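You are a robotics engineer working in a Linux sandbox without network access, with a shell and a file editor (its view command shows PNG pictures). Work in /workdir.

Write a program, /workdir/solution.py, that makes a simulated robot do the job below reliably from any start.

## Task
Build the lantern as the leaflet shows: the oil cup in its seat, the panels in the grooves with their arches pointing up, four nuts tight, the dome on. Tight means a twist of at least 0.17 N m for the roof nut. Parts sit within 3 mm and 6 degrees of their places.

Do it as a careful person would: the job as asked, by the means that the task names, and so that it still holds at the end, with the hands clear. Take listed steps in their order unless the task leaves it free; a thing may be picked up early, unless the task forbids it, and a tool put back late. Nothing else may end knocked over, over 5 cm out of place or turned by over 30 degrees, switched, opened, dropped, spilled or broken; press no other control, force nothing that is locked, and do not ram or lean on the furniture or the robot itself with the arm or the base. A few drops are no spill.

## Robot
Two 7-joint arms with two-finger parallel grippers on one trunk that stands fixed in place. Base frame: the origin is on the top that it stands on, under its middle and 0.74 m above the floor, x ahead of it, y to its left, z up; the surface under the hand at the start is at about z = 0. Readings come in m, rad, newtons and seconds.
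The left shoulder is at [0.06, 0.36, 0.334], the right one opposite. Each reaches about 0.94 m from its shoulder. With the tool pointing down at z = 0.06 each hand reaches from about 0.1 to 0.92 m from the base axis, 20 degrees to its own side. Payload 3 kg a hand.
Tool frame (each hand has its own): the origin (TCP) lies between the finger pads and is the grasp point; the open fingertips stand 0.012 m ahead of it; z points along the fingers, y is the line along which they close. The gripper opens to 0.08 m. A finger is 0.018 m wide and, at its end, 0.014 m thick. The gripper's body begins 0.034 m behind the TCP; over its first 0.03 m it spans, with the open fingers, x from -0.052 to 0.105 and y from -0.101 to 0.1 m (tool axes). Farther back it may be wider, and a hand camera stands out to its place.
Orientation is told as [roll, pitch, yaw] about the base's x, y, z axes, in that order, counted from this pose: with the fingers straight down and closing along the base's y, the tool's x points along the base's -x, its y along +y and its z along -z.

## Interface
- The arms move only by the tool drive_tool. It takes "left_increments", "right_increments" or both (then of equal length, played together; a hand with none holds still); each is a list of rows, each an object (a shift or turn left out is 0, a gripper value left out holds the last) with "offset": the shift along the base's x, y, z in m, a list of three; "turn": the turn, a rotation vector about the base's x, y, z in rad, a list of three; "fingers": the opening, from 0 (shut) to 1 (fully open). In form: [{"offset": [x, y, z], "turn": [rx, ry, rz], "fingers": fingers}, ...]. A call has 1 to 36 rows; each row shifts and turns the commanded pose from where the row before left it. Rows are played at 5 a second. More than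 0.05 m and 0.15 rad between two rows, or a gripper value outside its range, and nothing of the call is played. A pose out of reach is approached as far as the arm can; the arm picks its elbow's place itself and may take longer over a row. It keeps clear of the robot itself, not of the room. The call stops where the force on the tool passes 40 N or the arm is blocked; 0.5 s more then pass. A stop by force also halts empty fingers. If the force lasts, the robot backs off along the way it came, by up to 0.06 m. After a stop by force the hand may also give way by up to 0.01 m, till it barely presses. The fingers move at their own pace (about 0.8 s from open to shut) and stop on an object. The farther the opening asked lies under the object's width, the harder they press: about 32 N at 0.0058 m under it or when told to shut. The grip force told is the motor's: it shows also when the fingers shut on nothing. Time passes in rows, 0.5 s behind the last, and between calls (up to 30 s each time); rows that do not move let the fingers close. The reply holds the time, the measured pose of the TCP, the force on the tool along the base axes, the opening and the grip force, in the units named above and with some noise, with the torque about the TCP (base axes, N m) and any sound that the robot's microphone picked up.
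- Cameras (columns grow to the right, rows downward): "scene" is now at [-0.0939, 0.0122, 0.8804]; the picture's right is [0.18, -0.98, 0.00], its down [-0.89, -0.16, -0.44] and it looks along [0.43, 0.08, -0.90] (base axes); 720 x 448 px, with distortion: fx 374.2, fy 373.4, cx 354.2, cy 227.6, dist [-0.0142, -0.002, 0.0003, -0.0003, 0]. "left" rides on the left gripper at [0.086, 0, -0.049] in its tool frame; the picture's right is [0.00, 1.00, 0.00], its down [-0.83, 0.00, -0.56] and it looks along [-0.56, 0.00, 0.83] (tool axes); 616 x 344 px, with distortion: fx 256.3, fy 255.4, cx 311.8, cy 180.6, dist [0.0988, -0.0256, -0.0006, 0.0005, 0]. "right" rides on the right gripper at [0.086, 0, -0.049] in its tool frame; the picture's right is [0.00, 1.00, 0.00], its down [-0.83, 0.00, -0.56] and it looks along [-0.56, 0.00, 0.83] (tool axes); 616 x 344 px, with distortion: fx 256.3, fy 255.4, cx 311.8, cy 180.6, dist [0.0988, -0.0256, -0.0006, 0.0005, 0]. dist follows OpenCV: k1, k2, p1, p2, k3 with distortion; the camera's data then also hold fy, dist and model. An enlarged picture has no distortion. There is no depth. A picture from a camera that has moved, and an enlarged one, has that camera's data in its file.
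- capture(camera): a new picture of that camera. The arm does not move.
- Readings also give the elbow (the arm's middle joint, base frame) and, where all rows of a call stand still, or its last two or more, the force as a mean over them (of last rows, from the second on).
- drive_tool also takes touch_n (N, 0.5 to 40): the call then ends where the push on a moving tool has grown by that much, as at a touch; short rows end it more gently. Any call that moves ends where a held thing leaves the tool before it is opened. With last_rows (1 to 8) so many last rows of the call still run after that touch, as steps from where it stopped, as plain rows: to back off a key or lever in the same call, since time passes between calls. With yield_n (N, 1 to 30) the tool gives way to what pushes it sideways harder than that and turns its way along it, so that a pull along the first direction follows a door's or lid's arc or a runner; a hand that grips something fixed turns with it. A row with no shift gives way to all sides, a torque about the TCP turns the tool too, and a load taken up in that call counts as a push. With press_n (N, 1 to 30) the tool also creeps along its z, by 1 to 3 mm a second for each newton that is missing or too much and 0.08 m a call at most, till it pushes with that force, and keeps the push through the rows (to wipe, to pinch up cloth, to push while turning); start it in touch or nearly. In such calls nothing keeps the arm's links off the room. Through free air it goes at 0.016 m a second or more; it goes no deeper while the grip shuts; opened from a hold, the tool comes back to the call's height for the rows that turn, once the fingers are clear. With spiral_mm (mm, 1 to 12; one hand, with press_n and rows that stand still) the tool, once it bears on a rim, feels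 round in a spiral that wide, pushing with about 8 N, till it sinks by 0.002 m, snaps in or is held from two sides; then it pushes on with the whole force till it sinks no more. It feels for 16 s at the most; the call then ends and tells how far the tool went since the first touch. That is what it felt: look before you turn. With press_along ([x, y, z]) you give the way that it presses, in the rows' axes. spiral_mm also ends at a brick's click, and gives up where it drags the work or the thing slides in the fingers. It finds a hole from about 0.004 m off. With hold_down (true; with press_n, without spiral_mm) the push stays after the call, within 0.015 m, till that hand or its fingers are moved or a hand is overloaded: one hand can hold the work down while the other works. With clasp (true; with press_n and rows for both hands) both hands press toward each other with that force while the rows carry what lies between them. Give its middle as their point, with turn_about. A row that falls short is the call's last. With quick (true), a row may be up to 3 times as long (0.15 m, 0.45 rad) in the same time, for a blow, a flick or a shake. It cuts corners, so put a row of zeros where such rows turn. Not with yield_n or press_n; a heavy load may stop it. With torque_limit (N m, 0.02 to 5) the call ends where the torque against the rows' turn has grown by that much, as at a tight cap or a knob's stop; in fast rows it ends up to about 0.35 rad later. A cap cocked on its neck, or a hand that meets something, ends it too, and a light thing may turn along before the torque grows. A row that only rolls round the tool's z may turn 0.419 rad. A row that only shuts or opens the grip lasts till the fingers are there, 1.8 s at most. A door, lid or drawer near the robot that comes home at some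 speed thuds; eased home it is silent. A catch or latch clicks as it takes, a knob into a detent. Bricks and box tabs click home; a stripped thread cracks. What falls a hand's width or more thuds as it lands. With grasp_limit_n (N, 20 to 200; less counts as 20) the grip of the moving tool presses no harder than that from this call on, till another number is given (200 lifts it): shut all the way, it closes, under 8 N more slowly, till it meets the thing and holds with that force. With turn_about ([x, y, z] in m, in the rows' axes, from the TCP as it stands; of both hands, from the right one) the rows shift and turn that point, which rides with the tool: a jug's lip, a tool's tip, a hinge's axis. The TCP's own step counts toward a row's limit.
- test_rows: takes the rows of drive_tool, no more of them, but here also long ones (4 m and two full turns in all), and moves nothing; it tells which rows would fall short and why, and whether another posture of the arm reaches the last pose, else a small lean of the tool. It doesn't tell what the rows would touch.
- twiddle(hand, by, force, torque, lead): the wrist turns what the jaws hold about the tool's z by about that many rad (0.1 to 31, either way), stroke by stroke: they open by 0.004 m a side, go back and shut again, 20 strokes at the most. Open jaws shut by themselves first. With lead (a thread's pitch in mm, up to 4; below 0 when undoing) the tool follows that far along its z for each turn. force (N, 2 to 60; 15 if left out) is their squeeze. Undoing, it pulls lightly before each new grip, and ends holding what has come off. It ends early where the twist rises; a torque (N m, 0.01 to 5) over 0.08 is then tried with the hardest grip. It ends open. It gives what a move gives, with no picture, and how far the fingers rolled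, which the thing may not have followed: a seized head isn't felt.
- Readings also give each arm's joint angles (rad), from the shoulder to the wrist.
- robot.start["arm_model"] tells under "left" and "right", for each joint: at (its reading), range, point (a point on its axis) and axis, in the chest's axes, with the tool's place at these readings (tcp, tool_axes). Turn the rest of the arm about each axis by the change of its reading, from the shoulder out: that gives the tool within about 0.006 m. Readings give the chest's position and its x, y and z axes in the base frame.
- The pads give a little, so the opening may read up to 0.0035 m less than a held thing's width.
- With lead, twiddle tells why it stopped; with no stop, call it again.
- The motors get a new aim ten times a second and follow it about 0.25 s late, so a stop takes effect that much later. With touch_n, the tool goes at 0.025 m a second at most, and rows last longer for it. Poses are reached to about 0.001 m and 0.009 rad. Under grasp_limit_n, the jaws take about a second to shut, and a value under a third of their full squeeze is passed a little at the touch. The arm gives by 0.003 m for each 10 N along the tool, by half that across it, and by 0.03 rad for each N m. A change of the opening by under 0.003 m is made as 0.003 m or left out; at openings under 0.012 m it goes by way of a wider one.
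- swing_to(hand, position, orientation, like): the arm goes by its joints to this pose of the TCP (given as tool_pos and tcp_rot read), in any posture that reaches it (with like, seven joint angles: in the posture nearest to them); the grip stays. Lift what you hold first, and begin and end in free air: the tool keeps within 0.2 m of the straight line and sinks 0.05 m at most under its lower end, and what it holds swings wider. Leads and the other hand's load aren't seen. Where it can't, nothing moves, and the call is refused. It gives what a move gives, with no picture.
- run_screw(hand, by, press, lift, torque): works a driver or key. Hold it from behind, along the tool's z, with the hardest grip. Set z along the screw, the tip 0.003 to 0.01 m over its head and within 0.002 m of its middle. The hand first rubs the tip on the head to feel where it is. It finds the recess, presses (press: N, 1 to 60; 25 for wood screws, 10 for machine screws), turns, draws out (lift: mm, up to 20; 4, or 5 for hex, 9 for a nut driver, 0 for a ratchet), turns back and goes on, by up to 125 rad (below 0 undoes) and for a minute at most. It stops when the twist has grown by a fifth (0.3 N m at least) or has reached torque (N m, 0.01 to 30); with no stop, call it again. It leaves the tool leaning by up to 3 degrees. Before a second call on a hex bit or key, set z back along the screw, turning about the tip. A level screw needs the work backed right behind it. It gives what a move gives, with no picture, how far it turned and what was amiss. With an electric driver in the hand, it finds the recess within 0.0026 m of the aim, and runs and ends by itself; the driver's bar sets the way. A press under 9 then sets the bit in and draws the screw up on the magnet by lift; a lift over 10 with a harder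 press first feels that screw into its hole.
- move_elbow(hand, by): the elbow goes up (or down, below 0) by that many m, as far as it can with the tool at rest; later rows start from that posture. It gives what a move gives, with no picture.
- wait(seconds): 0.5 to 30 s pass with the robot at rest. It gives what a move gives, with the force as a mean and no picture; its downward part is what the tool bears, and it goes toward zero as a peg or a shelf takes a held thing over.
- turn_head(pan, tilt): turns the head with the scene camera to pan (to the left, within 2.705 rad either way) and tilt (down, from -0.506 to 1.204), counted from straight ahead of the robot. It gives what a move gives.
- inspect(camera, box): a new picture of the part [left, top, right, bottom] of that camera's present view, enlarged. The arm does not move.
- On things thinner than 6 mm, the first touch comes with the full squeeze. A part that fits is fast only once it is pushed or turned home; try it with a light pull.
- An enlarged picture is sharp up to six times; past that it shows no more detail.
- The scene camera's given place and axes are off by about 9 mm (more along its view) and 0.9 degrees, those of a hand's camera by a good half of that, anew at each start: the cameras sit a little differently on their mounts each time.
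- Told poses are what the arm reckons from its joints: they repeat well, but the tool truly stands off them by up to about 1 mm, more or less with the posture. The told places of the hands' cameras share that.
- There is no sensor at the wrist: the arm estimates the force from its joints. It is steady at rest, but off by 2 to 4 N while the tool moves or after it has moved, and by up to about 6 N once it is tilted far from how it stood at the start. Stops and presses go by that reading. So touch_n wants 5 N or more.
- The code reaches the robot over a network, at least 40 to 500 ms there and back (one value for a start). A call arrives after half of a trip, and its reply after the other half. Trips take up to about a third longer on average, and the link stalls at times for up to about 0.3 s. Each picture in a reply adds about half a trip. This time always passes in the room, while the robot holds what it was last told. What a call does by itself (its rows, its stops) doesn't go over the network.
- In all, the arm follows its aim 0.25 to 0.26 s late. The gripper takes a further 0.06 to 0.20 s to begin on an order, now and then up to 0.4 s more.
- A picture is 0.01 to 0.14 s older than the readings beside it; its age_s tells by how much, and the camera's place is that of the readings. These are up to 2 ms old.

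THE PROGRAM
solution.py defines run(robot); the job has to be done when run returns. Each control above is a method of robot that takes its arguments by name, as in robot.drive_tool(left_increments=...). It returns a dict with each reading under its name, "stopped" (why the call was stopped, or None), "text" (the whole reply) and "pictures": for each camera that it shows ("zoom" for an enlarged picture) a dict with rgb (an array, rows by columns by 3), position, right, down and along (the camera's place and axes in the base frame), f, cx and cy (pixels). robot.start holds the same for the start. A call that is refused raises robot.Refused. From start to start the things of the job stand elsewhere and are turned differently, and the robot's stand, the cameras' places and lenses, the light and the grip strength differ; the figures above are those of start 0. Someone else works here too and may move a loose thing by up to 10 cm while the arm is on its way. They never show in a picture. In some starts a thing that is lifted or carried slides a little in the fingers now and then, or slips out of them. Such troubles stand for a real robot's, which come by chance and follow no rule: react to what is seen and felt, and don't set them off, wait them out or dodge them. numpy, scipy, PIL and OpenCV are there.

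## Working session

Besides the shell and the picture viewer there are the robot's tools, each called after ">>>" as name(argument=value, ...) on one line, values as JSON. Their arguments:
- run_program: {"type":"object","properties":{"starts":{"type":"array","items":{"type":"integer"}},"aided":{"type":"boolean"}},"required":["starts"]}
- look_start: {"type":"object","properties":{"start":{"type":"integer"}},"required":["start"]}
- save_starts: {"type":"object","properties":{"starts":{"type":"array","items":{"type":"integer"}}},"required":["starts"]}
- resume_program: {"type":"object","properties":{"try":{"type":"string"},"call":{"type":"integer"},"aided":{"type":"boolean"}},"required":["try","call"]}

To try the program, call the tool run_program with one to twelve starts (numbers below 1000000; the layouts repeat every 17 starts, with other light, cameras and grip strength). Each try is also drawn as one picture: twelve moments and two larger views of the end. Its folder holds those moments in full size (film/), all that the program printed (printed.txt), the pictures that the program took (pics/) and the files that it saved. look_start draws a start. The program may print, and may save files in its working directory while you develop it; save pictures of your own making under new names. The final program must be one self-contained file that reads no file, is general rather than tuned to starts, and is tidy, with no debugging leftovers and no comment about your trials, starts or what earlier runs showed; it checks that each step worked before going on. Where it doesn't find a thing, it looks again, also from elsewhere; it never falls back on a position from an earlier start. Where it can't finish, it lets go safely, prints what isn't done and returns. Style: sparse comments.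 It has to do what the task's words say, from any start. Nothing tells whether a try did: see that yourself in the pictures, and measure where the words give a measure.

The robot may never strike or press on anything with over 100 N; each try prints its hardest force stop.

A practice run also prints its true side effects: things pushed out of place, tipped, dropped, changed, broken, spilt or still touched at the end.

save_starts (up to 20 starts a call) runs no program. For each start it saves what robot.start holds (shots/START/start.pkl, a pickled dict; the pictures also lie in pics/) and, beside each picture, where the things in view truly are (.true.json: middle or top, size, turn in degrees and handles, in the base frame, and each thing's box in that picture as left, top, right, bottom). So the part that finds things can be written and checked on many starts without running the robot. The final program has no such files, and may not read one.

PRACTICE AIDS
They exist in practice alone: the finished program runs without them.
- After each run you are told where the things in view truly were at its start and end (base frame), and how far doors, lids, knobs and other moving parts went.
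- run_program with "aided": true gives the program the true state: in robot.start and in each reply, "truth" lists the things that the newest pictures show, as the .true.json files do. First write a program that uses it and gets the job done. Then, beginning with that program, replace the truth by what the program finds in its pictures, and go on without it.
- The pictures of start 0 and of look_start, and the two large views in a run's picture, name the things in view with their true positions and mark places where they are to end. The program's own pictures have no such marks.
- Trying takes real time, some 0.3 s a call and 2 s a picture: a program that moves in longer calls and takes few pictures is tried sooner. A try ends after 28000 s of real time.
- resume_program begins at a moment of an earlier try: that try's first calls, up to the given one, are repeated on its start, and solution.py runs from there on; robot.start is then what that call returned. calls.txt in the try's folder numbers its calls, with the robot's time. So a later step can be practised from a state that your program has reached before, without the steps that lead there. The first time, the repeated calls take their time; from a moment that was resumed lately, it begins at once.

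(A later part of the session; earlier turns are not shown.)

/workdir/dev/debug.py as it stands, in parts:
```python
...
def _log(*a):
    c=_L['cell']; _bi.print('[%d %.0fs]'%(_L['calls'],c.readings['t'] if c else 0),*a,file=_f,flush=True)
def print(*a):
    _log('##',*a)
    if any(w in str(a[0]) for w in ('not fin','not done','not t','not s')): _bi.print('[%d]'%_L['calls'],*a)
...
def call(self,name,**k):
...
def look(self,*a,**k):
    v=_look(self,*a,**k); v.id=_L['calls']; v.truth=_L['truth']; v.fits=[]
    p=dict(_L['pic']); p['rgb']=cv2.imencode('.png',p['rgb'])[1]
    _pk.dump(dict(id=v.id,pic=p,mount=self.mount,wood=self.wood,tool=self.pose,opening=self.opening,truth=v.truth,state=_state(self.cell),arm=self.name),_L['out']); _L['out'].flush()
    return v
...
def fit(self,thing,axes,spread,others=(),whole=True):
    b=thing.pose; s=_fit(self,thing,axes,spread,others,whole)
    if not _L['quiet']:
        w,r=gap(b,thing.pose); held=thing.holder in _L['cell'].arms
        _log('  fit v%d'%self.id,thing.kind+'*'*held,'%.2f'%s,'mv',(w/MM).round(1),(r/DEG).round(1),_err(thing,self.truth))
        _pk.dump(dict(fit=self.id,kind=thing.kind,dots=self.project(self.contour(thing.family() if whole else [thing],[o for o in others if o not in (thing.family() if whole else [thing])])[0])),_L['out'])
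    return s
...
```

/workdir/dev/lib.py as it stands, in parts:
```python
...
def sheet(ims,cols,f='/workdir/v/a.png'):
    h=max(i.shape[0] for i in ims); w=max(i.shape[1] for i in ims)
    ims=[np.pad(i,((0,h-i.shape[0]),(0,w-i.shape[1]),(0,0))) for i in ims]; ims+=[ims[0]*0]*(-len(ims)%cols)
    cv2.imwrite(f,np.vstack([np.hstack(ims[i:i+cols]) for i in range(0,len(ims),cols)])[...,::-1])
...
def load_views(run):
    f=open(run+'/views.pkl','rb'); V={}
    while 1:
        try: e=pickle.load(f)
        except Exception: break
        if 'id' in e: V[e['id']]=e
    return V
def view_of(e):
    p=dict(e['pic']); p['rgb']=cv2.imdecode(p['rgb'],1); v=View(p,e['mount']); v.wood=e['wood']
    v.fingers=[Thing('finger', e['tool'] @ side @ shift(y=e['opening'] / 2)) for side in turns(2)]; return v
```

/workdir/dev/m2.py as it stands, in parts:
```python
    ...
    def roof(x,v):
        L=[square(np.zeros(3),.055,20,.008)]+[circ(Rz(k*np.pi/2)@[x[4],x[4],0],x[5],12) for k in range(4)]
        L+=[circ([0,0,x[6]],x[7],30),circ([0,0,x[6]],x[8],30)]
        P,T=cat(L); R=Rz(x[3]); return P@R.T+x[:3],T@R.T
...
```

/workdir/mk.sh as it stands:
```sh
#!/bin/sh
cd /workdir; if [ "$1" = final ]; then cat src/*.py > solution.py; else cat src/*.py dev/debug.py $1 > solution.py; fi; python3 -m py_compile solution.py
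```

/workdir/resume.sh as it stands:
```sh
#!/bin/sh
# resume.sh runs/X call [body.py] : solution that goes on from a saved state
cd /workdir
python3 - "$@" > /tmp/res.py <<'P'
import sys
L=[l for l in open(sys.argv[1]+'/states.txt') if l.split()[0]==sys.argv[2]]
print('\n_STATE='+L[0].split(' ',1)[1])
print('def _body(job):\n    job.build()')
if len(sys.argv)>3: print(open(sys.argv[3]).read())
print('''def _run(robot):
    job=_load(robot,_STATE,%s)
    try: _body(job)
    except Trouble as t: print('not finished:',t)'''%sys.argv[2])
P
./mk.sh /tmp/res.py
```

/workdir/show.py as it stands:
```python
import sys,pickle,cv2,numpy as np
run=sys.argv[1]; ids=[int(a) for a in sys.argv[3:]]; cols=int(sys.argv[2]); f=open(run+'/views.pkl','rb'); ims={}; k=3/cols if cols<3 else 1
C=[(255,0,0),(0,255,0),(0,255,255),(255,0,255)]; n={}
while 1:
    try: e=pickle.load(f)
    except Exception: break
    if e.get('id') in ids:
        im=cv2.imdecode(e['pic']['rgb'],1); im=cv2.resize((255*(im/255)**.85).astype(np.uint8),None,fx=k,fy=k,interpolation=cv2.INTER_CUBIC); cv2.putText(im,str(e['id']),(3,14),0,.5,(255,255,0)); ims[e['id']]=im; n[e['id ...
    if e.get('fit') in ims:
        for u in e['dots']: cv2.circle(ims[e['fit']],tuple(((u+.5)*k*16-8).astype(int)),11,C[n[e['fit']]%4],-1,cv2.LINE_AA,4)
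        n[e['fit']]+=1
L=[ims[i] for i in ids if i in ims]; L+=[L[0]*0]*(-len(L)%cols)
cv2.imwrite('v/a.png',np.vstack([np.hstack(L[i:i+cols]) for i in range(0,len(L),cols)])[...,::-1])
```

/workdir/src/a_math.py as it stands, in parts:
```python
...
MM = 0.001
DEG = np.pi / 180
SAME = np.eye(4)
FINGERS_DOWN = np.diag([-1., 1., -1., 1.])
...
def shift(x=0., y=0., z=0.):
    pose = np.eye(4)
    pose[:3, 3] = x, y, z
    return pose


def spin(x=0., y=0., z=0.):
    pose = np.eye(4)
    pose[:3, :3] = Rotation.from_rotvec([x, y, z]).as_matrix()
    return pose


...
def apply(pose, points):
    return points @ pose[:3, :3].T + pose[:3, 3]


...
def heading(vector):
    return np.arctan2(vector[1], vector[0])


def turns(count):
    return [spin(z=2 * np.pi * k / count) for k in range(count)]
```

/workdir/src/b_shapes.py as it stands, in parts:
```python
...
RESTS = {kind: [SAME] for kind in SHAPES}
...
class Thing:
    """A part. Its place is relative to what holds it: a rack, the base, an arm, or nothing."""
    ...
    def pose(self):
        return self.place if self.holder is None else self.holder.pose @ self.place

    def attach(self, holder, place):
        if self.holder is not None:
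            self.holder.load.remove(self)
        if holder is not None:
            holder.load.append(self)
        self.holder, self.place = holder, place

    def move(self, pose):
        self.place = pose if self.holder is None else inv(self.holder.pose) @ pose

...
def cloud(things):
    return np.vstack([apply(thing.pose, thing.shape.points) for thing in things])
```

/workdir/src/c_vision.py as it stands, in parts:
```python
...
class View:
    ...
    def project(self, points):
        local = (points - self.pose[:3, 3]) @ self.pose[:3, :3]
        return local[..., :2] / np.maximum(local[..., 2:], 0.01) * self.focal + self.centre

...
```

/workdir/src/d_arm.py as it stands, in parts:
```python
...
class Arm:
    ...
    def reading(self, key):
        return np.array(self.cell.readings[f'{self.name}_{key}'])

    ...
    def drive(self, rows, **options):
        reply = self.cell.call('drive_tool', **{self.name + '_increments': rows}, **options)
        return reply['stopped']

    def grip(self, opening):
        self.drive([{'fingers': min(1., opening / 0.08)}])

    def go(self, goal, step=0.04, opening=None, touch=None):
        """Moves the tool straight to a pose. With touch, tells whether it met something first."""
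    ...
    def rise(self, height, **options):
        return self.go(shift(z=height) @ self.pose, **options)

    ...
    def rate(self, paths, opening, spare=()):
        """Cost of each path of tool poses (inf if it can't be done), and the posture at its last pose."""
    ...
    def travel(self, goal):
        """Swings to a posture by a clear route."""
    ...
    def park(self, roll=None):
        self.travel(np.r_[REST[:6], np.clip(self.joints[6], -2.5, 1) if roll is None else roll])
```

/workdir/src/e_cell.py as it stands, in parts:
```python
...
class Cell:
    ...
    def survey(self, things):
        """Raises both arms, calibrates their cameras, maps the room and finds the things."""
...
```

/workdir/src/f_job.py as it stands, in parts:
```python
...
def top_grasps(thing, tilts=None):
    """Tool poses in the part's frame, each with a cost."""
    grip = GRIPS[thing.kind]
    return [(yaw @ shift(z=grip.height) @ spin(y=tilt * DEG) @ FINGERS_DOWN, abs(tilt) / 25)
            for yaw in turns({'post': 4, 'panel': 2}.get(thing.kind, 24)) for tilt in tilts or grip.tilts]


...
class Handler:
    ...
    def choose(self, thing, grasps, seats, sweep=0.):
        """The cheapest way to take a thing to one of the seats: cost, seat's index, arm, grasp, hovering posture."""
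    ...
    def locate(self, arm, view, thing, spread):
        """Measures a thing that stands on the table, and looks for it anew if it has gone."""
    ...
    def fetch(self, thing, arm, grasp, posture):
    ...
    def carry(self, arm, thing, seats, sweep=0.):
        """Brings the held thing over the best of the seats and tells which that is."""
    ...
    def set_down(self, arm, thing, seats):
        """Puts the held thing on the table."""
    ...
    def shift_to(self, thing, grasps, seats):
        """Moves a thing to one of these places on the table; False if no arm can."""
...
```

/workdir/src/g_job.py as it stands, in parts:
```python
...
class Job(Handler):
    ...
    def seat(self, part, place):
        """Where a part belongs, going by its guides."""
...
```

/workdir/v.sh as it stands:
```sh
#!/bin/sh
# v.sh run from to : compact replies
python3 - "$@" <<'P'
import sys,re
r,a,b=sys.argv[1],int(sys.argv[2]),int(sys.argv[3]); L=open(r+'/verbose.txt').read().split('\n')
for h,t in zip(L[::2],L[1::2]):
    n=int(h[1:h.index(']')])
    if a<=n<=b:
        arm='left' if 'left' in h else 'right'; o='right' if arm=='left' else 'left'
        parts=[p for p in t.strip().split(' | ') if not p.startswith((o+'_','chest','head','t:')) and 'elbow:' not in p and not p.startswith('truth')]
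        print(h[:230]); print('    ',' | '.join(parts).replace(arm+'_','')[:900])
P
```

```bash
cd /workdir; cat > dev/x4.py <<'P'
def _to(arm,pose,op=.04):
    cost,post=arm.rate(np.array([[pose]]),op); assert np.isfinite(cost[0]); arm.travel(post[0])
def _tr(arm,name):
    v=arm.look(); return [(u['centre'],u['yaw'],u['tilt']) for u in v.truth if name in u['name'] and (name!='panel' or (u['tilt']>20 or u['centre'][2]>.07) and 'rack' not in u['name'])]
def _run(robot):
    job=Job(robot); c=job.cell; L,R=c.arms
    loose = [part for part in job.parts if not part.holder]
    c.survey([job.base, *job.racks, *loose])
    arm=L; b=job.base
    g=shift(*b.pose[:2,3],.026)@FINGERS_DOWN
    _to(arm,shift(z=.06)@g); job.locate(arm,arm.look(cloud([b]),.02),b,.01); g=shift(*b.pose[:2,3],.026)@FINGERS_DOWN
    arm.go(shift(z=.004)@g,opening=.044); arm.rise(-.008,step=.001,touch=5); print('touch',arm.pose[:3,3]*1000,arm.reading('contact_force'))
    arm.grip(0); print('grip',arm.opening*1000,arm.reading('contact_force'))
    for d in ([-.03,0,0],[0,.03,0]):
        s=arm.drive([{'offset':list(np.array(d)/6)}]*6); print('drag',s,arm.pose[:3,3]*1000,arm.opening*1000,arm.reading('contact_force'),_tr(arm,'base'))
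    for k in range(3):
        s=arm.drive([{'offset':[0,0,.001]}]*4); c.call('wait',seconds=.6); print('lift',s,arm.pose[:3,3]*1000,arm.opening*1000,arm.reading('contact_force'),_tr(arm,'base'))
    if arm.opening>.02: arm.rise(-.012,step=.002)
    arm.grip(.044); arm.rise(.1); b.move(shift(-.03,.03)@b.pose)
    p=job.racks[1].load[0]; seat=shift(.3,-.04,.0)
    cost,_,*way=job.choose(p,top_grasps(p),[(seat,0.)]); job.fetch(p,*way); arm=p.holder
    job.carry(arm,p,[(seat,0.)]); arm.go(shift(z=.03)@seat@spin(x=-.3)@inv(p.place)); arm.grip(.08); p.attach(None,SAME); arm.rise(.1)
    print('dropped',_tr(arm,'panel')); cen,yaw,_=_tr(arm,'panel')[0]
    T=shift(*cen[:2])@spin(z=yaw*DEG)
    arm.go(shift(z=.06)@shift(*cen[:2])@FINGERS_DOWN); arm.look(np.array([cen]),.07)
    _log('now',_tr(arm,'panel'))
P
./mk.sh dev/x4.py
```

```text
(no output)
```

>>> run_program(starts=[9], aided=true)

```text
start 9: the program ran to its end; ended at 96 s after 64 calls; force stops 1, the hardest at 40 N; side effects: none; picture: runs/027_start9/film.png
truly, at the start (base frame, m): lantern base middle [0.421, 0.089, 0.009], turned 27.0 degrees; oil cup middle [0.565, -0.041, 0.013], turned -167.0 degrees; lantern roof middle [0.202, 0.027, 0.009], turned 130.0 degrees; grooved post middle [0.286, 0.325, 0.064], turned -106.0 degrees; pierced panel middle [0.394, 0.272, 0.052], turned -86.0 degrees; grooved post middle [0.271, 0.275, 0.064], turned -106.0 degrees; pierced panel middle [0.434, 0.275, 0.052], turned -86.0 degrees; grooved post middle [0.257, 0.225, 0.064], turned -106.0 degrees; pierced panel middle [0.474, 0.278, 0.052], turned -86.0 degrees; grooved post middle [0.243, 0.175, 0.064], turned -106.0 degrees; pierced panel middle [0.514, 0.281, 0.052],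 turned -86.0 degrees; lantern dome middle [0.243, -0.24, 0.039], turned -162.0 degrees; roof nut middle [0.417, -0.174, 0.012], turned -174.0 degrees; roof nut middle [0.381, -0.125, 0.012], turned -166.0 degrees; roof nut middle [0.319, -0.314, 0.012], turned -119.0 degrees; roof nut middle [0.326, -0.419, 0.012], turned -106.0 degrees
truly, at the end (base frame, m): lantern base middle [0.392, 0.116, 0.009], turned 32.0 degrees; oil cup middle [0.565, -0.041, 0.013], turned -167.0 degrees; lantern roof middle [0.202, 0.027, 0.009], turned 130.0 degrees; grooved post middle [0.286, 0.325, 0.064], turned -106.0 degrees; pierced panel middle [0.319, -0.006, 0.001], turned -11.0 degrees; grooved post middle [0.271, 0.275, 0.064], turned -106.0 degrees; pierced panel middle [0.437, 0.275, 0.051], turned -86.0 degrees; grooved post middle [0.257, 0.225, 0.064], turned -106.0 degrees; pierced panel middle [0.476, 0.278, 0.051], turned -86.0 degrees; grooved post middle [0.243, 0.175, 0.064], turned -106.0 degrees; pierced panel middle [0.516, 0.281, 0.051], turned -86.0 degrees; lantern dome middle [0.243, -0.24, 0.039], turned -162.0 degrees; roof nut middle [0.417, -0.174, 0.012], turned -174.0 degrees; roof nut middle [0.381, -0.125, 0.012], turned -166.0 degrees; roof nut middle [0.319, -0.314, 0.012], turned -119.0 degrees; roof nut middle [0.326, -0.419, 0.012], turned -106.0 degrees
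```

```bash
cd /workdir; grep "##\|STOP\|HEARD" runs/027_start9/log.txt | cut -c1-200; python3 show.py runs/027_start9 1 63
```

```text
[27 37s] ## touch [420.5  89.5  25. ] [0.1 0.  1.3]
[28 38s] ## grip 30.200000000000003 [ 0.2 -0.6  1.4]
[30 40s] ## drag None [393.   90.   27.6] 29.6 [5.  1.  6.8] [([0.394, 0.09, 0.009], 31.0, 0)]
[32 43s] ## drag None [390.7 117.1  28.4] 29.2 [-0.3 -7.7  8.6] [([0.392, 0.117, 0.009], 33.0, 0)]
[33 45s] STOP drive_tool stopped in row 3 (left hand): the force on the tool passed its limit at 40 N (the readings are from after the stop); the commanded pose is now the measured one
[35 46s] ## lift stopped in row 3 (left hand): the force on the tool passed its limit at 40 N (the readings are from after the stop); the commanded pose is now the measured one [391.1 117.   30.1] 0.0
[38 50s] ## lift None [390.8 116.9  34.1] 0.0 [-0.8  0.   0.3] [([0.392, 0.116, 0.009], 32.0, 0)]
[41 53s] ## lift None [391.  117.1  37.9] 0.0 [-0.2 -0.2  0.4] [([0.392, 0.116, 0.009], 32.0, 0)]
[60 88s] ## dropped [([0.319, -0.006, 0.001], -11.0, 90)]
```

View /workdir/v/a.png

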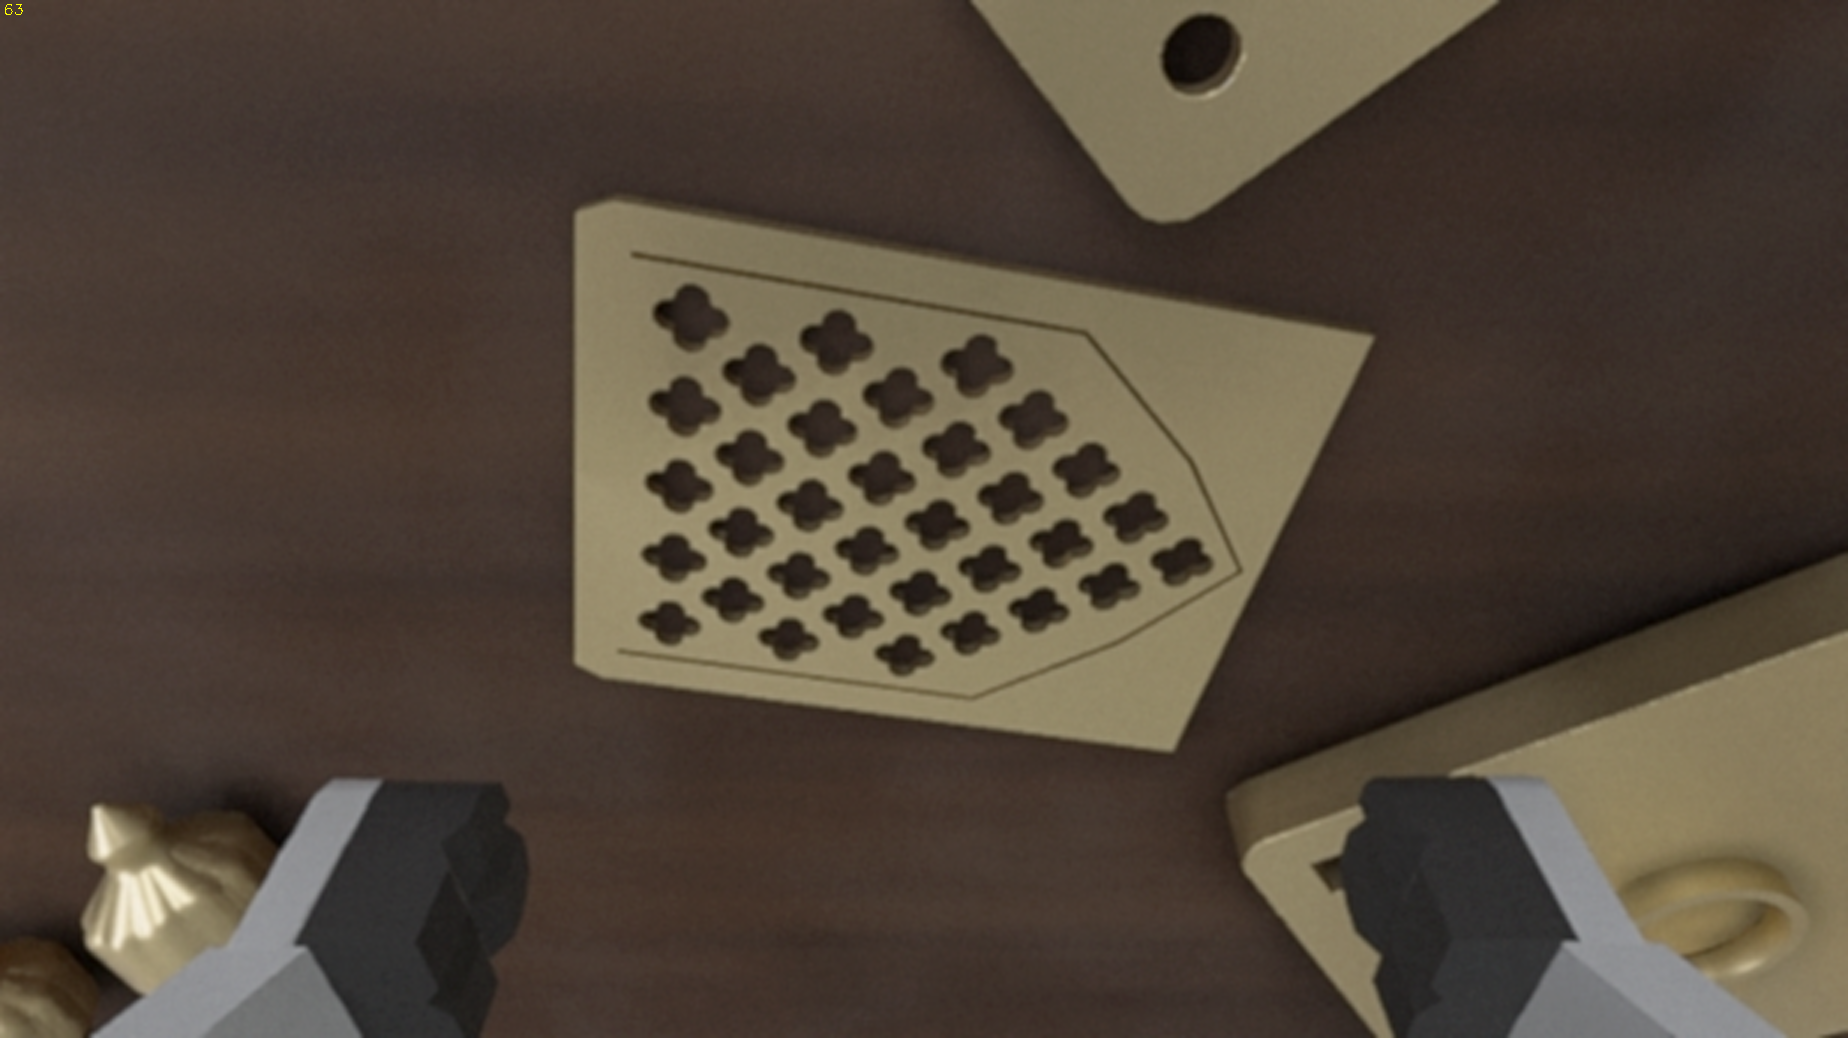

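```bash
cd /workdir; cat > dev/s6.py <<'P'
exec(open('/workdir/dev/lib.py').read())
e=load_views('runs/027_start9')[63]; v=view_of(e); best=None
for yaw in (-11,79,169,259):
    t=Thing('panel',shift(.319,-.006)@spin(z=yaw*DEG)@RESTS['panel'][0]); s=v.fit(t,shift(.319,-.006),[.005,.005,0,0,0,.1]); print(yaw,s)
    if best is None or s>best[0]: best=s,t
t=best[1]; print(t.pose.round(5).tolist()); up=np.sign(t.pose[2,1])*1.2
x,z=np.meshgrid(np.arange(-42,42,.125),np.arange(96,-5,-.125)); u=v.project(apply(t.pose,MM*np.stack([x,x*0+up,z],-1))).astype(np.float32)
im=cv2.remap(v.rgb,u,None,cv2.INTER_CUBIC); g=im.mean(2); m=(g<(np.percentile(g,70)+np.percentile(g,10))/2)&(abs(x)<34)&(z>4)&(z<89)
n,l,st,c=cv2.connectedComponentsWithStats(cv2.morphologyEx(m.astype(np.uint8),cv2.MORPH_OPEN,np.ones((9,9))))
print([(round(-42+a/8,1),round(96-b/8,1),s[2]/8,s[3]/8) for (a,b),s in zip(c[1:].tolist(),st[1:].tolist())][:14])
im=im.clip(0,255).astype(np.uint8)
for k in range(-40,41,10): cv2.line(im,((k+42)*8,0),((k+42)*8,20),(255,0,0))
for k in range(0,91,10): cv2.line(im,(0,(96-k)*8),(20,(96-k)*8),(255,0,0))
sheet([im],1)
P
python3 dev/s6.py
```

```text
-11 0.19657982377809877
79 0.729462134326103
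169 0.1716320986717634
259 0.7017146818143635
[[-0.98025, -0.0, 0.19778, 0.30886], [0.19778, -0.0, 0.98025, -0.05004], [-0.0, 1.0, 0.0, 0.0012], [0.0, 0.0, 0.0, 1.0]]
[(0.1, 80.0, 8.5, 8.5), (-6.0, 71.6, 8.5, 8.375), (6.1, 71.6, 8.375, 8.375), (-12.1, 63.3, 8.25, 8.375), (0.1, 63.3, 8.375, 8.375), (12.2, 63.2, 8.5, 8.375), (18.3, 54.9, 8.5, 8.625), (-18.1, 54.9, 8.375, 8.375), (-6.0, 54.9, 8.375, 8.375), (6.1, 54.9, 8.375, 8.375), (-24.2, 46.5, 8.25, 8.375), (-12.0, 46.5, 8.25, 8.5), (0.1, 46.5, 8.5, 8.5), (12.2, 46.5, 8.5, 8.5)]
```

View /workdir/v/a.png

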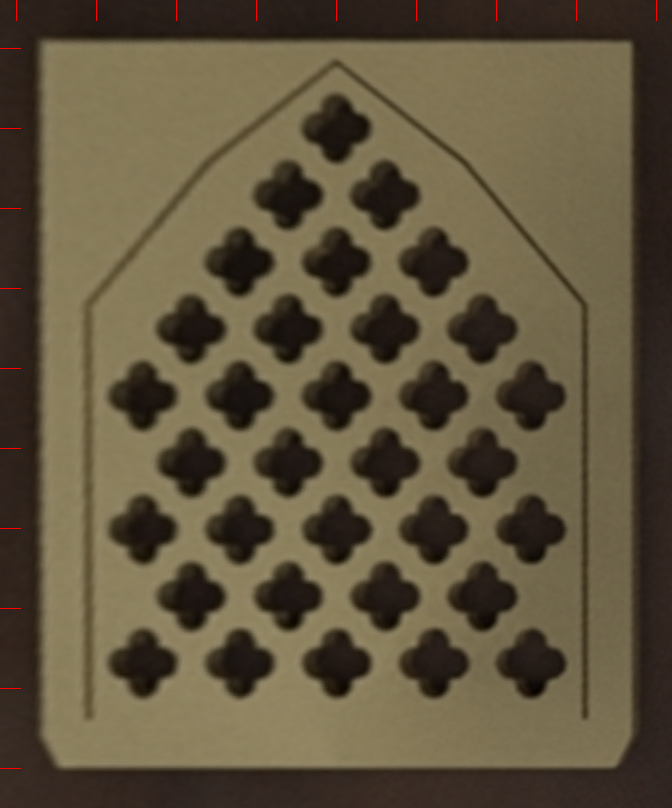

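```bash
cd /workdir; cat > dev/x5.py <<'P'
def _to(arm,pose,op=.04):
    cost,post=arm.rate(np.array([[pose]]),op); assert np.isfinite(cost[0]); arm.travel(post[0])
def _tr(arm,p):
    v=arm.look(cloud([p]),.03); return [(u['centre'],u['yaw'],u['tilt']) for u in v.truth if 'pierced' in u['name'] and u['centre'][1]<.2]
def _body(job):
    c=job.cell; job.base.move(shift(.392,.116)@spin(z=32*DEG))
    p=job.racks[1].load[0]; p.attach(None,np.array([[-0.98025, -0.0, 0.19778, 0.30886], [0.19778, -0.0, 0.98025, -0.05004], [-0.0, 1.0, 0.0, 0.0012], [0.0, 0.0, 0.0, 1.0]])); c.things.append(p)
    arm=min(c.arms,key=lambda a:a.pose[2,3]); print(arm.name)
    for tilt,press in ((0,0),(0,1),(25,0),(45,0),(45,1)):
        at=apply(p.pose,np.array([0,0,.05])); h=heading(p.pose[:3,2])
        R=spin(z=h+np.pi)@spin(y=tilt*DEG)@FINGERS_DOWN
        if (R[:3,0]@[0,0,1])<-.01: R=R@spin(z=np.pi)
        low=(12*np.cos(tilt*DEG)+8*np.sin(tilt*DEG))*MM
        g=shift(*at[:2],low)@R
        try: _to(arm,shift(z=.05)@g,.08)
        except Exception as e: print('no',tilt,repr(e)); continue
        b=p.pose; v=arm.look(cloud([p]),.02); v.fit(p,shift(*at),[.006,.006,0,0,0,.15]); g=p.pose@inv(b)@g
        arm.go(shift(z=.006)@g); arm.rise(-.01,step=.001,touch=5); print('tilt',tilt,press,'touch',(arm.pose[2,3]-low)*1000,arm.reading('contact_force'))
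        if press: arm.rise(-.002,step=.001); print(' pressed',(arm.pose[2,3]-low)*1000,arm.reading('contact_force'))
        arm.drive([{'fingers':.89}]+[{}]*3); print(' grip',arm.opening*1000,arm.reading('grasp_force'),(arm.pose[2,3]-low)*1000,arm.reading('contact_force'))
        s=arm.drive([{'offset':[0,0,.003]}]*6); print(' lift',s,arm.opening*1000,arm.reading('grasp_force'),_tr(arm,p))
        arm.rise(-.016,step=.004); arm.grip(.08); arm.rise(.05)
P
./resume.sh runs/024_start9 22 dev/x5.py
```

```text
(no output)
```

>>> resume_program(try="027_start9", call=63, aided=true)

```text
start 9: the program ran to its end; ended at 183 s after 57 calls; force stops 1, the hardest at 40 N; side effects: none; picture: runs/028_start9/film.png
truly, at the start (base frame, m): lantern base middle [0.421, 0.089, 0.009], turned 27.0 degrees; oil cup middle [0.565, -0.041, 0.013], turned -167.0 degrees; lantern roof middle [0.202, 0.027, 0.009], turned 130.0 degrees; grooved post middle [0.286, 0.325, 0.064], turned -106.0 degrees; pierced panel middle [0.394, 0.272, 0.052], turned -86.0 degrees; grooved post middle [0.271, 0.275, 0.064], turned -106.0 degrees; pierced panel middle [0.434, 0.275, 0.052], turned -86.0 degrees; grooved post middle [0.257, 0.225, 0.064], turned -106.0 degrees; pierced panel middle [0.474, 0.278, 0.052], turned -86.0 degrees; grooved post middle [0.243, 0.175, 0.064], turned -106.0 degrees; pierced panel middle [0.514, 0.281, 0.052], turned -86.0 degrees; lantern dome middle [0.243, -0.24, 0.039], turned -162.0 degrees; roof nut middle [0.417, -0.174, 0.012], turned -174.0 degrees; roof nut middle [0.381, -0.125, 0.012], turned -166.0 degrees; roof nut middle [0.319, -0.314, 0.012], turned -119.0 degrees; roof nut middle [0.326, -0.419, 0.012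], turned -106.0 degrees
truly, at the end (base frame, m): lantern base middle [0.392, 0.116, 0.009], turned 32.0 degrees; oil cup middle [0.565, -0.041, 0.013], turned -167.0 degrees; lantern roof middle [0.21, 0.026, 0.009], turned 130.0 degrees; grooved post middle [0.286, 0.325, 0.064], turned -106.0 degrees; pierced panel middle [0.319, -0.006, 0.001], turned -12.0 degrees; grooved post middle [0.271, 0.275, 0.064], turned -106.0 degrees; pierced panel middle [0.437, 0.275, 0.051], turned -86.0 degrees; grooved post middle [0.257, 0.225, 0.064], turned -106.0 degrees; pierced panel middle [0.476, 0.278, 0.051], turned -86.0 degrees; grooved post middle [0.243, 0.175, 0.064], turned -106.0 degrees; pierced panel middle [0.516, 0.281, 0.051], turned -86.0 degrees; lantern dome middle [0.243, -0.24, 0.039], turned -162.0 degrees; roof nut middle [0.319, -0.314, 0.012], turned -119.0 degrees; roof nut middle [0.326, -0.419, 0.012], turned -106.0 degrees; post rack middle [0.264, 0.25, 0.008], turned -106.0 degrees; panel rack middle [0.454, 0.277, 0.011], turned -86.0 degrees
```

```bash
cd /workdir; r=$(ls -d runs/* | tail -1); grep "##\|STOP\|HEARD" $r/log.txt | cut -c1-200
```

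```text
[22 95s] ## right
[27 106s] ## tilt 0 0 touch 4.500000000000001 [0.9 0.5 1.4]
[28 108s] ##  grip 71.6 0.1 4.500000000000001 [1.3 0.5 0.9]
[30 110s] ##  lift None 71.6 0.1 [([0.319, -0.006, 0.001], -11.0, 90)]
[37 119s] ## tilt 0 1 touch 4.6 [0.5 0.2 1.8]
[38 121s] ##  pressed 4.1 [ 0.5 -0.3  7.3]
[39 123s] ##  grip 71.8 0.1 4.299999999999998 [0.8 0.4 5.2]
[41 125s] ##  lift None 71.6 0.1 [([0.319, -0.006, 0.001], -11.0, 90)]
[49 141s] ## tilt 25 0 touch 4.743360461634604 [-0.6  1.6  1.7]
[50 143s] ##  grip 71.6 0.1 4.743360461634604 [-0.3  1.3  1.2]
[52 145s] ##  lift None 71.6 0.0 [([0.319, -0.006, 0.001], -11.0, 90)]
[62 160s] ## tilt 45 0 touch 5.157864376269051 [0.1 1.5 0.8]
[63 162s] ##  grip 71.8 0.2 5.157864376269051 [0.1 1.7 0. ]
[65 164s] ##  lift None 71.8 0.1 [([0.319, -0.006, 0.001], -11.0, 90)]
[72 173s] ## tilt 45 1 touch 4.457864376269048 [1.2 2.  0.3]
[73 175s] ##  pressed 4.15786437626905 [1.4 1.4 4.8]
[74 176s] ##  grip 71.8 0.2 4.257864376269049 [0.5 1.7 5.2]
[76 178s] ##  lift None 71.6 0.0 [([0.319, -0.006, 0.001], -12.0, 90)]
```

```bash
cd /workdir; python3 - <<'P'
s=open('dev/x5.py').read()
s=s.replace("    arm=min(c.arms,key=lambda a:a.pose[2,3]); print(arm.name)\n","""    roof=[t for t in job.parts if t.kind=='roof'][0]; job.shift_to(roof,top_grasps(roof),[(shift(.55,-.14)@y,0.) for y in turns(4)]+[(shift(.57,.1)@y,0.) for y in turns(4)]); c.arms[0].park()
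    arm=c.arms[1]
""")
open('dev/x5.py','w').write(s)
P
./resume.sh runs/024_start9 22 dev/x5.py
```

```text
(no output)
```

>>> resume_program(try="027_start9", call=63, aided=true)

```text
start 9: the program ran to its end; ended at 111 s after 11 calls; force stops 1, the hardest at 40 N; side effects: jl roof is still touched; picture: runs/029_start9/film.png
truly, at the start (base frame, m): lantern base middle [0.421, 0.089, 0.009], turned 27.0 degrees; oil cup middle [0.565, -0.041, 0.013], turned -167.0 degrees; lantern roof middle [0.202, 0.027, 0.009], turned 130.0 degrees; grooved post middle [0.286, 0.325, 0.064], turned -106.0 degrees; pierced panel middle [0.394, 0.272, 0.052], turned -86.0 degrees; grooved post middle [0.271, 0.275, 0.064], turned -106.0 degrees; pierced panel middle [0.434, 0.275, 0.052], turned -86.0 degrees; grooved post middle [0.257, 0.225, 0.064], turned -106.0 degrees; pierced panel middle [0.474, 0.278, 0.052], turned -86.0 degrees; grooved post middle [0.243, 0.175, 0.064], turned -106.0 degrees; pierced panel middle [0.514, 0.281, 0.052], turned -86.0 degrees; lantern dome middle [0.243, -0.24, 0.039], turned -162.0 degrees; roof nut middle [0.417, -0.174, 0.012], turned -174.0 degrees; roof nut middle [0.381, -0.125, 0.012], turned -166.0 degrees; roof nut middle [0.319, -0.314, 0.012], turned -119.0 degrees; roof nut middle [0.326, -0.419, 0.012], turned -106.0 degrees
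truly, at the end (base frame, m): lantern base middle [0.392, 0.116, 0.009], turned 32.0 degrees; oil cup middle [0.565, -0.041, 0.013], turned -167.0 degrees; lantern roof middle [0.202, 0.027, 0.009], turned 129.0 degrees; grooved post middle [0.286, 0.325, 0.064], turned -106.0 degrees; pierced panel middle [0.319, -0.006, 0.001], turned -11.0 degrees; grooved post middle [0.271, 0.275, 0.064], turned -106.0 degrees; pierced panel middle [0.437, 0.275, 0.051], turned -86.0 degrees; grooved post middle [0.257, 0.225, 0.064], turned -106.0 degrees; pierced panel middle [0.476, 0.278, 0.051], turned -86.0 degrees; grooved post middle [0.243, 0.175, 0.064], turned -106.0 degrees; pierced panel middle [0.516, 0.281, 0.051], turned -86.0 degrees; lantern dome middle [0.243, -0.24, 0.039], turned -162.0 degrees; roof nut middle [0.417, -0.174, 0.012], turned -174.0 degrees; roof nut middle [0.381, -0.125, 0.012], turned -166.0 degrees; roof nut middle [0.319, -0.314, 0.012], turned -119.0 degrees; roof nut middle [0.326, -0.419, 0.012], turned -106.0 degrees
[33] not finished: stopped in row 1 (right hand): the force on the tool passed its limit at 40 N (the readings are from after the stop); the commanded pose is now the measured one
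```

```bash
cd /workdir; r=$(ls -d runs/* | tail -1); grep "##\|STOP\|HEARD" $r/log.txt | cut -c1-200
```

```text
[33 111s] STOP drive_tool stopped in row 1 (right hand): the force on the tool passed its limit at 40 N (the readings are from after the stop); the commanded pose is now the measured one
[33 111s] ## not finished: stopped in row 1 (right hand): the force on the tool passed its limit at 40 N (the readings are from after the stop); the commanded pose is now the measured one
```

```bash
cd /workdir; tail -8 runs/029_start9/log.txt | cut -c1-150; ./v.sh runs/029_start9 30 33 | cut -c1-250
```

```text
[22 95s] choose ('roof', 0.55, 'right', array([-0.15,  0.4 ,  1.22,  2.64, -0.83,  0.51,  0.86]), 'tilt 0') cpu 1.1
[22 95s] fetch roof right  
[27 103s]   fit v27 roof 0.71 mv [0.9 2.6 0. ] [ 0.  0. -0.] err [-0.6 -0.2  0. ] -0.4 tilt 0.0/0
[29 105s]   fit v29 roof 0.76 mv [-0.3 -0.1  0. ] [ 0.  0. -0.] err [-0.9 -0.3  0. ] -0.4 tilt 0.0/0
[33 111s] STOP drive_tool stopped in row 1 (right hand): the force on the tool passed its limit at 40 N (the readings are from after the stop); the co
[33 111s] ## not finished: stopped in row 1 (right hand): the force on the tool passed its limit at 40 N (the readings are from after the stop); the c
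[33 111s] END cpu 1.654355631
[30] drive_tool {'right_increments': '1 rows sum [-0.43 -0.11 -7.5 ] [ 0.13 -0.31 -0.18] []'} 
     tool_pos: [0.2015, 0.0273, 0.0321] | tcp_rot: [-0.004, -0.002, 0.95] | contact_force: [0.4, 1.7, 0.3] | wrist_torque: [0.04, 0.13, 0.28] | opening: 0.0736 | grasp_force: 0.1 | joint angles: [0.236, 0.536, 0.782, 2.548, -1.112, 0.417, 1.068] | ri
[31] drive_tool {'right_increments': '3 rows sum [ -0.43  -0.61 -12.6 ] [0.04 0.25 0.16] []', 'touch_n': 7} 
     tool_pos: [0.2009, 0.0261, 0.0197] | tcp_rot: [0.005, 0.004, 0.949] | contact_force: [0.1, 1.2, 1.6] | wrist_torque: [0.16, 0.09, 0.09] | opening: 0.0736 | grasp_force: 0.0 | joint angles: [0.269, 0.572, 0.735, 2.531, -1.159, 0.403, 1.096] | rig
[32] drive_tool {'right_increments': '1 rows sum [0 0 0] [0. 0. 0.] [0.0]'} 
     tool_pos: [0.2009, 0.0265, 0.0199] | tcp_rot: [0.004, 0.0, 0.948] | contact_force: [0.0, 1.5, 1.8] | mean force: [0.08, 0.92, 3.03] | wrist_torque: [0.01, 0.13, 0.01] | opening: 0.0536 | grasp_force: 36.4 | joint angles: [0.272, 0.571, 0.731, 2.
[33] drive_tool {'right_increments': '5 rows sum [ 0.  0. 20.] [0. 0. 0.] []'} 
     tool_pos: [0.2009, 0.0264, 0.0198] | tcp_rot: [0.002, -0.001, 0.948] | contact_force: [0.3, 2.6, 1.5] | wrist_torque: [-0.12, 0.2, 0.04] | opening: 0.0538 | grasp_force: 37.7 | joint angles: [0.274, 0.571, 0.731, 2.531, -1.166, 0.4, 1.108] | rig
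```

```bash
cd /workdir; grep -A1 "^\[33\]" runs/029_start9/verbose.txt | tail -1 | cut -c1-1200; grep "choose ('roof" runs/02[45]*/log.txt | tail -30 | grep -v "inf" | awk -F: '{a[$1]=$0} END {for(k in a) print a[k]}' | cut -c1-150; ls runs/029_start9/film; tail -3 runs/029_start9/calls.txt | cut -c1-250
```

```text
    t: 111.2 | left_tool_pos: [0.3313, 0.36, 0.6133] | left_tcp_rot: [0.0, -0.002, 0.918] | left_contact_force: [0.3, -0.7, 1.9] | left_wrist_torque: [0.19, 0.05, 0.15] | left_opening: 0.0439 | left_grasp_force: 0.0 | left_joint angles: [-0.017, -0.75, 0.009, 2.002, 0.005, 1.89, 0.908] | left_elbow: [-0.0949, 0.356, 0.6212] | right_tool_pos: [0.2009, 0.0264, 0.0198] | right_tcp_rot: [0.002, -0.001, 0.948] | right_contact_force: [0.3, 2.6, 1.5] | right_wrist_torque: [-0.12, 0.2, 0.04] | right_opening: 0.0538 | right_grasp_force: 37.7 | right_joint angles: [0.274, 0.571, 0.731, 2.531, -1.166, 0.4, 1.108] | right_elbow: [0.259, -0.2471, 0.567] | right joints allow a turn about the tool's z of: [2.618, -4.887] | chest position: [0.0001, -0.0, 0.3339] | chest axes: [[1.0, 0.0, 0.0], [0.0, 1.0, 0.0], [0.0, 0.0, 1.0]] | head pan, tilt: [-0.096, 1.094] | stops so far: 2, the hardest at 40 N | stopped in row 1 (right hand): the force on the tool passed its limit at 40 N (the readings are from after the stop); the commanded pose is now the measured one
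runs/025_start6/log.txt:[372 552s] choose ('roof', 0.78, 'left', array([ 0.41,  0.13,  0.32,  2.6 , -0.07,  0.63,  0.06]), 'tilt 12') cpu 2.1
runs/024_start5/log.txt:[364 501s] choose ('roof', 0.27, 'left', array([ 0.68,  0.58,  0.02,  1.88, -0.01,  0.68, -0.96]), 'tilt 0') cpu 1.5
runs/025_start4/log.txt:[26 27s] choose ('roof', 1.02, 'left', array([ 1.05,  0.42, -0.  ,  2.12, -0.11,  0.8 , -0.31]), 'tilt 12') cpu 1.3
runs/024_start9/log.txt:[373 591s] choose ('roof', 0.82, 'left', array([ 0.95,  0.06,  0.21,  2.7 , -0.01,  0.6 , -3.1 ]), 'tilt 12') cpu 1.3
runs/025_start3/log.txt:[24 25s] choose ('roof', 0.54, 'right', array([ 0.56,  0.41,  0.  ,  2.18, -0.  ,  0.55,  0.58]), 'tilt 0') cpu 1.3
runs/025_start0/log.txt:[390 602s] choose ('roof', 0.37, 'left', array([ 0.35,  0.31,  0.35,  2.38, -0.23,  0.48, -0.01]), 'tilt 0') cpu 1.6
runs/025_start8/log.txt:[47 88s] choose ('roof', 0.71, 'right', array([ 0.92,  0.52, -0.54,  2.11,  0.45,  0.63,  1.73]), 'tilt 0') cpu 1.6
runs/025_start7/log.txt:[455 642s] choose ('roof', 0.3, 'left', array([ 0.71,  0.25,  0.  ,  2.45, -0.  ,  0.44, -3.07]), 'tilt 0') cpu 1.8
00_94s.png
01_94s.png
02_101s.png
03_101s.png
04_101s.png
05_101s.png
06_106s.png
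07_106s.png
08_106s.png
09_106s.png
10_111s.png
11_111s.png
72 107.8 s drive_tool
73 109.7 s drive_tool
74 111.2 s drive_tool
```

View /workdir/runs/029_start9/film.png

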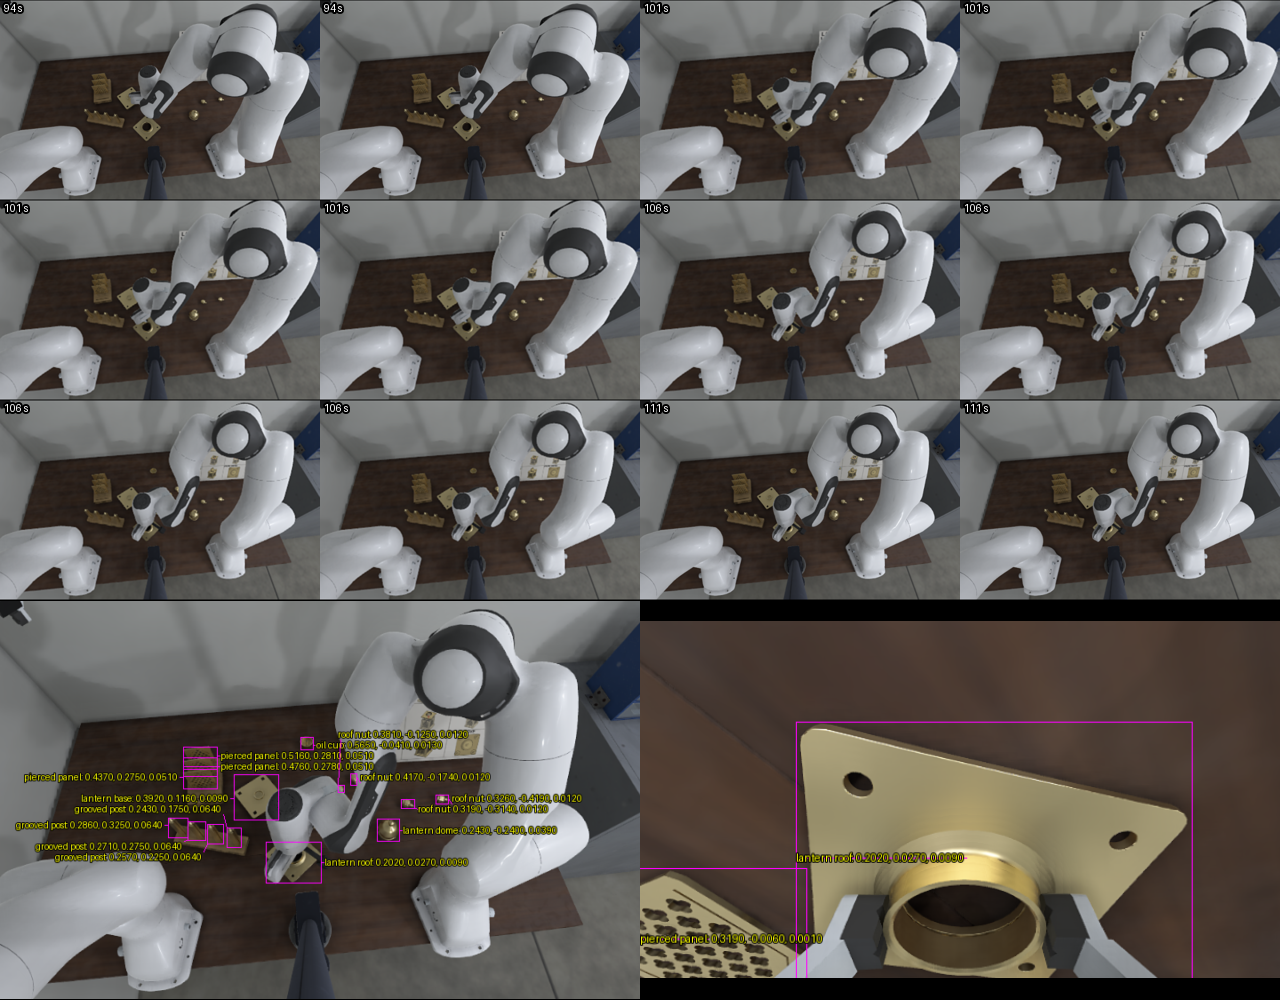

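```bash
cd /workdir; python3 - <<'P'
s=open('dev/x5.py').read()
a=s.index("    roof=[t"); b=s.index("    arm=c.arms[1]\n")
s=s[:a]+"""    arm=c.arms[1]; roof=[t for t in job.parts if t.kind=='roof'][0]; roof.attach(arm,inv(arm.pose)@shift(*arm.pose[:2,3])@spin(z=130*DEG))
    for d in (.001,.001,.002,.004,.008,.02):
        s=arm.drive([{'offset':[0,0,d]}]); print('lift',s,arm.pose[:3,3]*1000,arm.reading('contact_force'),arm.opening*1000,arm.joints)
    arm.rise(.06); job.set_down(arm,roof,[(shift(.55,-.14)@y,0.) for y in turns(4)]+[(shift(.57,.1)@y,0.) for y in turns(4)])
"""+s[b:]
open('dev/x5.py','w').write(s)
P
./resume.sh runs/024_start9 22 dev/x5.py
```

```text
(no output)
```

>>> resume_program(try="029_start9", call=73, aided=true)

```text
start 9: the program ran to its end; ended at 220 s after 73 calls; force stops 2, the hardest at 40 N; side effects: none; picture: runs/030_start9/film.png
truly, at the start (base frame, m): lantern base middle [0.421, 0.089, 0.009], turned 27.0 degrees; oil cup middle [0.565, -0.041, 0.013], turned -167.0 degrees; lantern roof middle [0.202, 0.027, 0.009], turned 130.0 degrees; grooved post middle [0.286, 0.325, 0.064], turned -106.0 degrees; pierced panel middle [0.394, 0.272, 0.052], turned -86.0 degrees; grooved post middle [0.271, 0.275, 0.064], turned -106.0 degrees; pierced panel middle [0.434, 0.275, 0.052], turned -86.0 degrees; grooved post middle [0.257, 0.225, 0.064], turned -106.0 degrees; pierced panel middle [0.474, 0.278, 0.052], turned -86.0 degrees; grooved post middle [0.243, 0.175, 0.064], turned -106.0 degrees; pierced panel middle [0.514, 0.281, 0.052], turned -86.0 degrees; lantern dome middle [0.243, -0.24, 0.039], turned -162.0 degrees; roof nut middle [0.417, -0.174, 0.012], turned -174.0 degrees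; roof nut middle [0.381, -0.125, 0.012], turned -166.0 degrees; roof nut middle [0.319, -0.314, 0.012], turned -119.0 degrees; roof nut middle [0.326, -0.419, 0.012], turned -106.0 degrees
truly, at the end (base frame, m): lantern base middle [0.392, 0.116, 0.009], turned 32.0 degrees; oil cup middle [0.565, -0.041, 0.013], turned -167.0 degrees; lantern roof middle [0.571, 0.1, 0.009], turned 90.0 degrees; grooved post middle [0.286, 0.325, 0.064], turned -106.0 degrees; pierced panel middle [0.319, -0.005, 0.001], turned -12.0 degrees; grooved post middle [0.271, 0.275, 0.064], turned -106.0 degrees; pierced panel middle [0.437, 0.275, 0.051], turned -86.0 degrees; grooved post middle [0.257, 0.225, 0.064], turned -106.0 degrees; pierced panel middle [0.476, 0.278, 0.051], turned -86.0 degrees; grooved post middle [0.243, 0.175, 0.064], turned -106.0 degrees; pierced panel middle [0.516, 0.281, 0.051], turned -86.0 degrees; lantern dome middle [0.243, -0.24, 0.039], turned -162.0 degrees; roof nut middle [0.319, -0.314, 0.012], turned -119.0 degrees; roof nut middle [0.326, -0.419, 0.012], turned -106.0 degrees; post rack middle [0.264, 0.25, 0.008], turned -106.0 degrees; panel rack middle [0.454, 0.277, 0.011], turned -86.0 degrees
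```

```bash
cd /workdir; r=$(ls -d runs/* | tail -1); grep "##\|STOP\|HEARD" $r/log.txt | cut -c1-200
```

```text
[23 111s] STOP drive_tool stopped in row 1 (right hand): the force on the tool passed its limit at 40 N (the readings are from after the stop); the commanded pose is now the measured one
[23 111s] ## lift stopped in row 1 (right hand): the force on the tool passed its limit at 40 N (the readings are from after the stop); the commanded pose is now the measured one [200.6  26.9  20.6] [
[24 113s] ## lift None [200.3  26.1  20.1] [-0.6  0.6 -0.6] 53.6 [ 0.27  0.57  0.73  2.53 -1.16  0.4   1.11]
[25 115s] ## lift None [200.4  26.6  22.6] [-0.3 -0.4 -5.2] 53.6 [ 0.27  0.56  0.74  2.54 -1.15  0.4   1.1 ]
[26 117s] ## lift None [199.4  26.5  26.7] [ 1.9  1.1 -4.7] 53.6 [ 0.26  0.55  0.76  2.54 -1.13  0.41  1.09]
[27 118s] ## lift None [199.7  26.2  34.6] [-0.3  0.6 -5.2] 53.6 [ 0.23  0.53  0.79  2.56 -1.1   0.41  1.06]
[28 119s] ## lift None [200.2  26.2  54.7] [ 1.  -0.1 -3.2] 53.6 [ 0.16  0.47  0.88  2.59 -0.99  0.42  0.98]
[44 144s] ## tilt 0 0 touch 2.3999999999999995 [1.3 1.1 2.2]
[45 146s] ##  grip 70.7 0.1 2.5000000000000004 [1.6 1.1 2.1]
[47 148s] ##  lift None 70.7 0.2 [([0.318, -0.005, 0.001], -11.0, 90)]
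[54 158s] ## tilt 0 1 touch 0.3999999999999993 [-0.3  0.7  1.6]
[55 159s] ##  pressed 0.3999999999999993 [ 0.8 -0.9  7.2]
[56 160s] STOP drive_tool stopped in row 1 (right hand): the force on the tool passed its limit at 40 N (the readings are from after the stop); the commanded pose is now the measured one
[56 160s] ##  grip 77.8 0.0 0.5999999999999999 [ 1.1  0.7 -0.2]
[58 162s] ##  lift None 77.8 0.1 [([0.318, -0.006, 0.001], -12.0, 90)]
[68 181s] ## tilt 25 0 touch 1.043360461634604 [1.  3.1 1.9]
[69 184s] ##  grip 73.4 18.0 1.043360461634604 [1.2 3.4 1.4]
[71 186s] ##  lift None 73.4 18.1 [([0.319, -0.005, 0.019], -12.0, 90)]
[78 196s] ## tilt 45 0 touch 1.1578643762690486 [1.5 2.1 0.4]
[79 198s] ##  grip 73.3 17.2 1.1578643762690486 [1.4 2.2 0.4]
[81 200s] ##  lift None 73.3 17.2 [([0.319, -0.005, 0.019], -12.0, 90)]
[88 210s] ## tilt 45 1 touch 0.9578643762690499 [1.6 3.  0.5]
[89 211s] ##  pressed 0.9578643762690499 [0.5 2.3 6.6]
[90 213s] ##  grip 73.4 18.4 0.9578643762690499 [0.6 1.1 7.4]
[92 215s] ##  lift None 73.4 18.1 [([0.319, -0.005, 0.017], -12.0, 90)]
```

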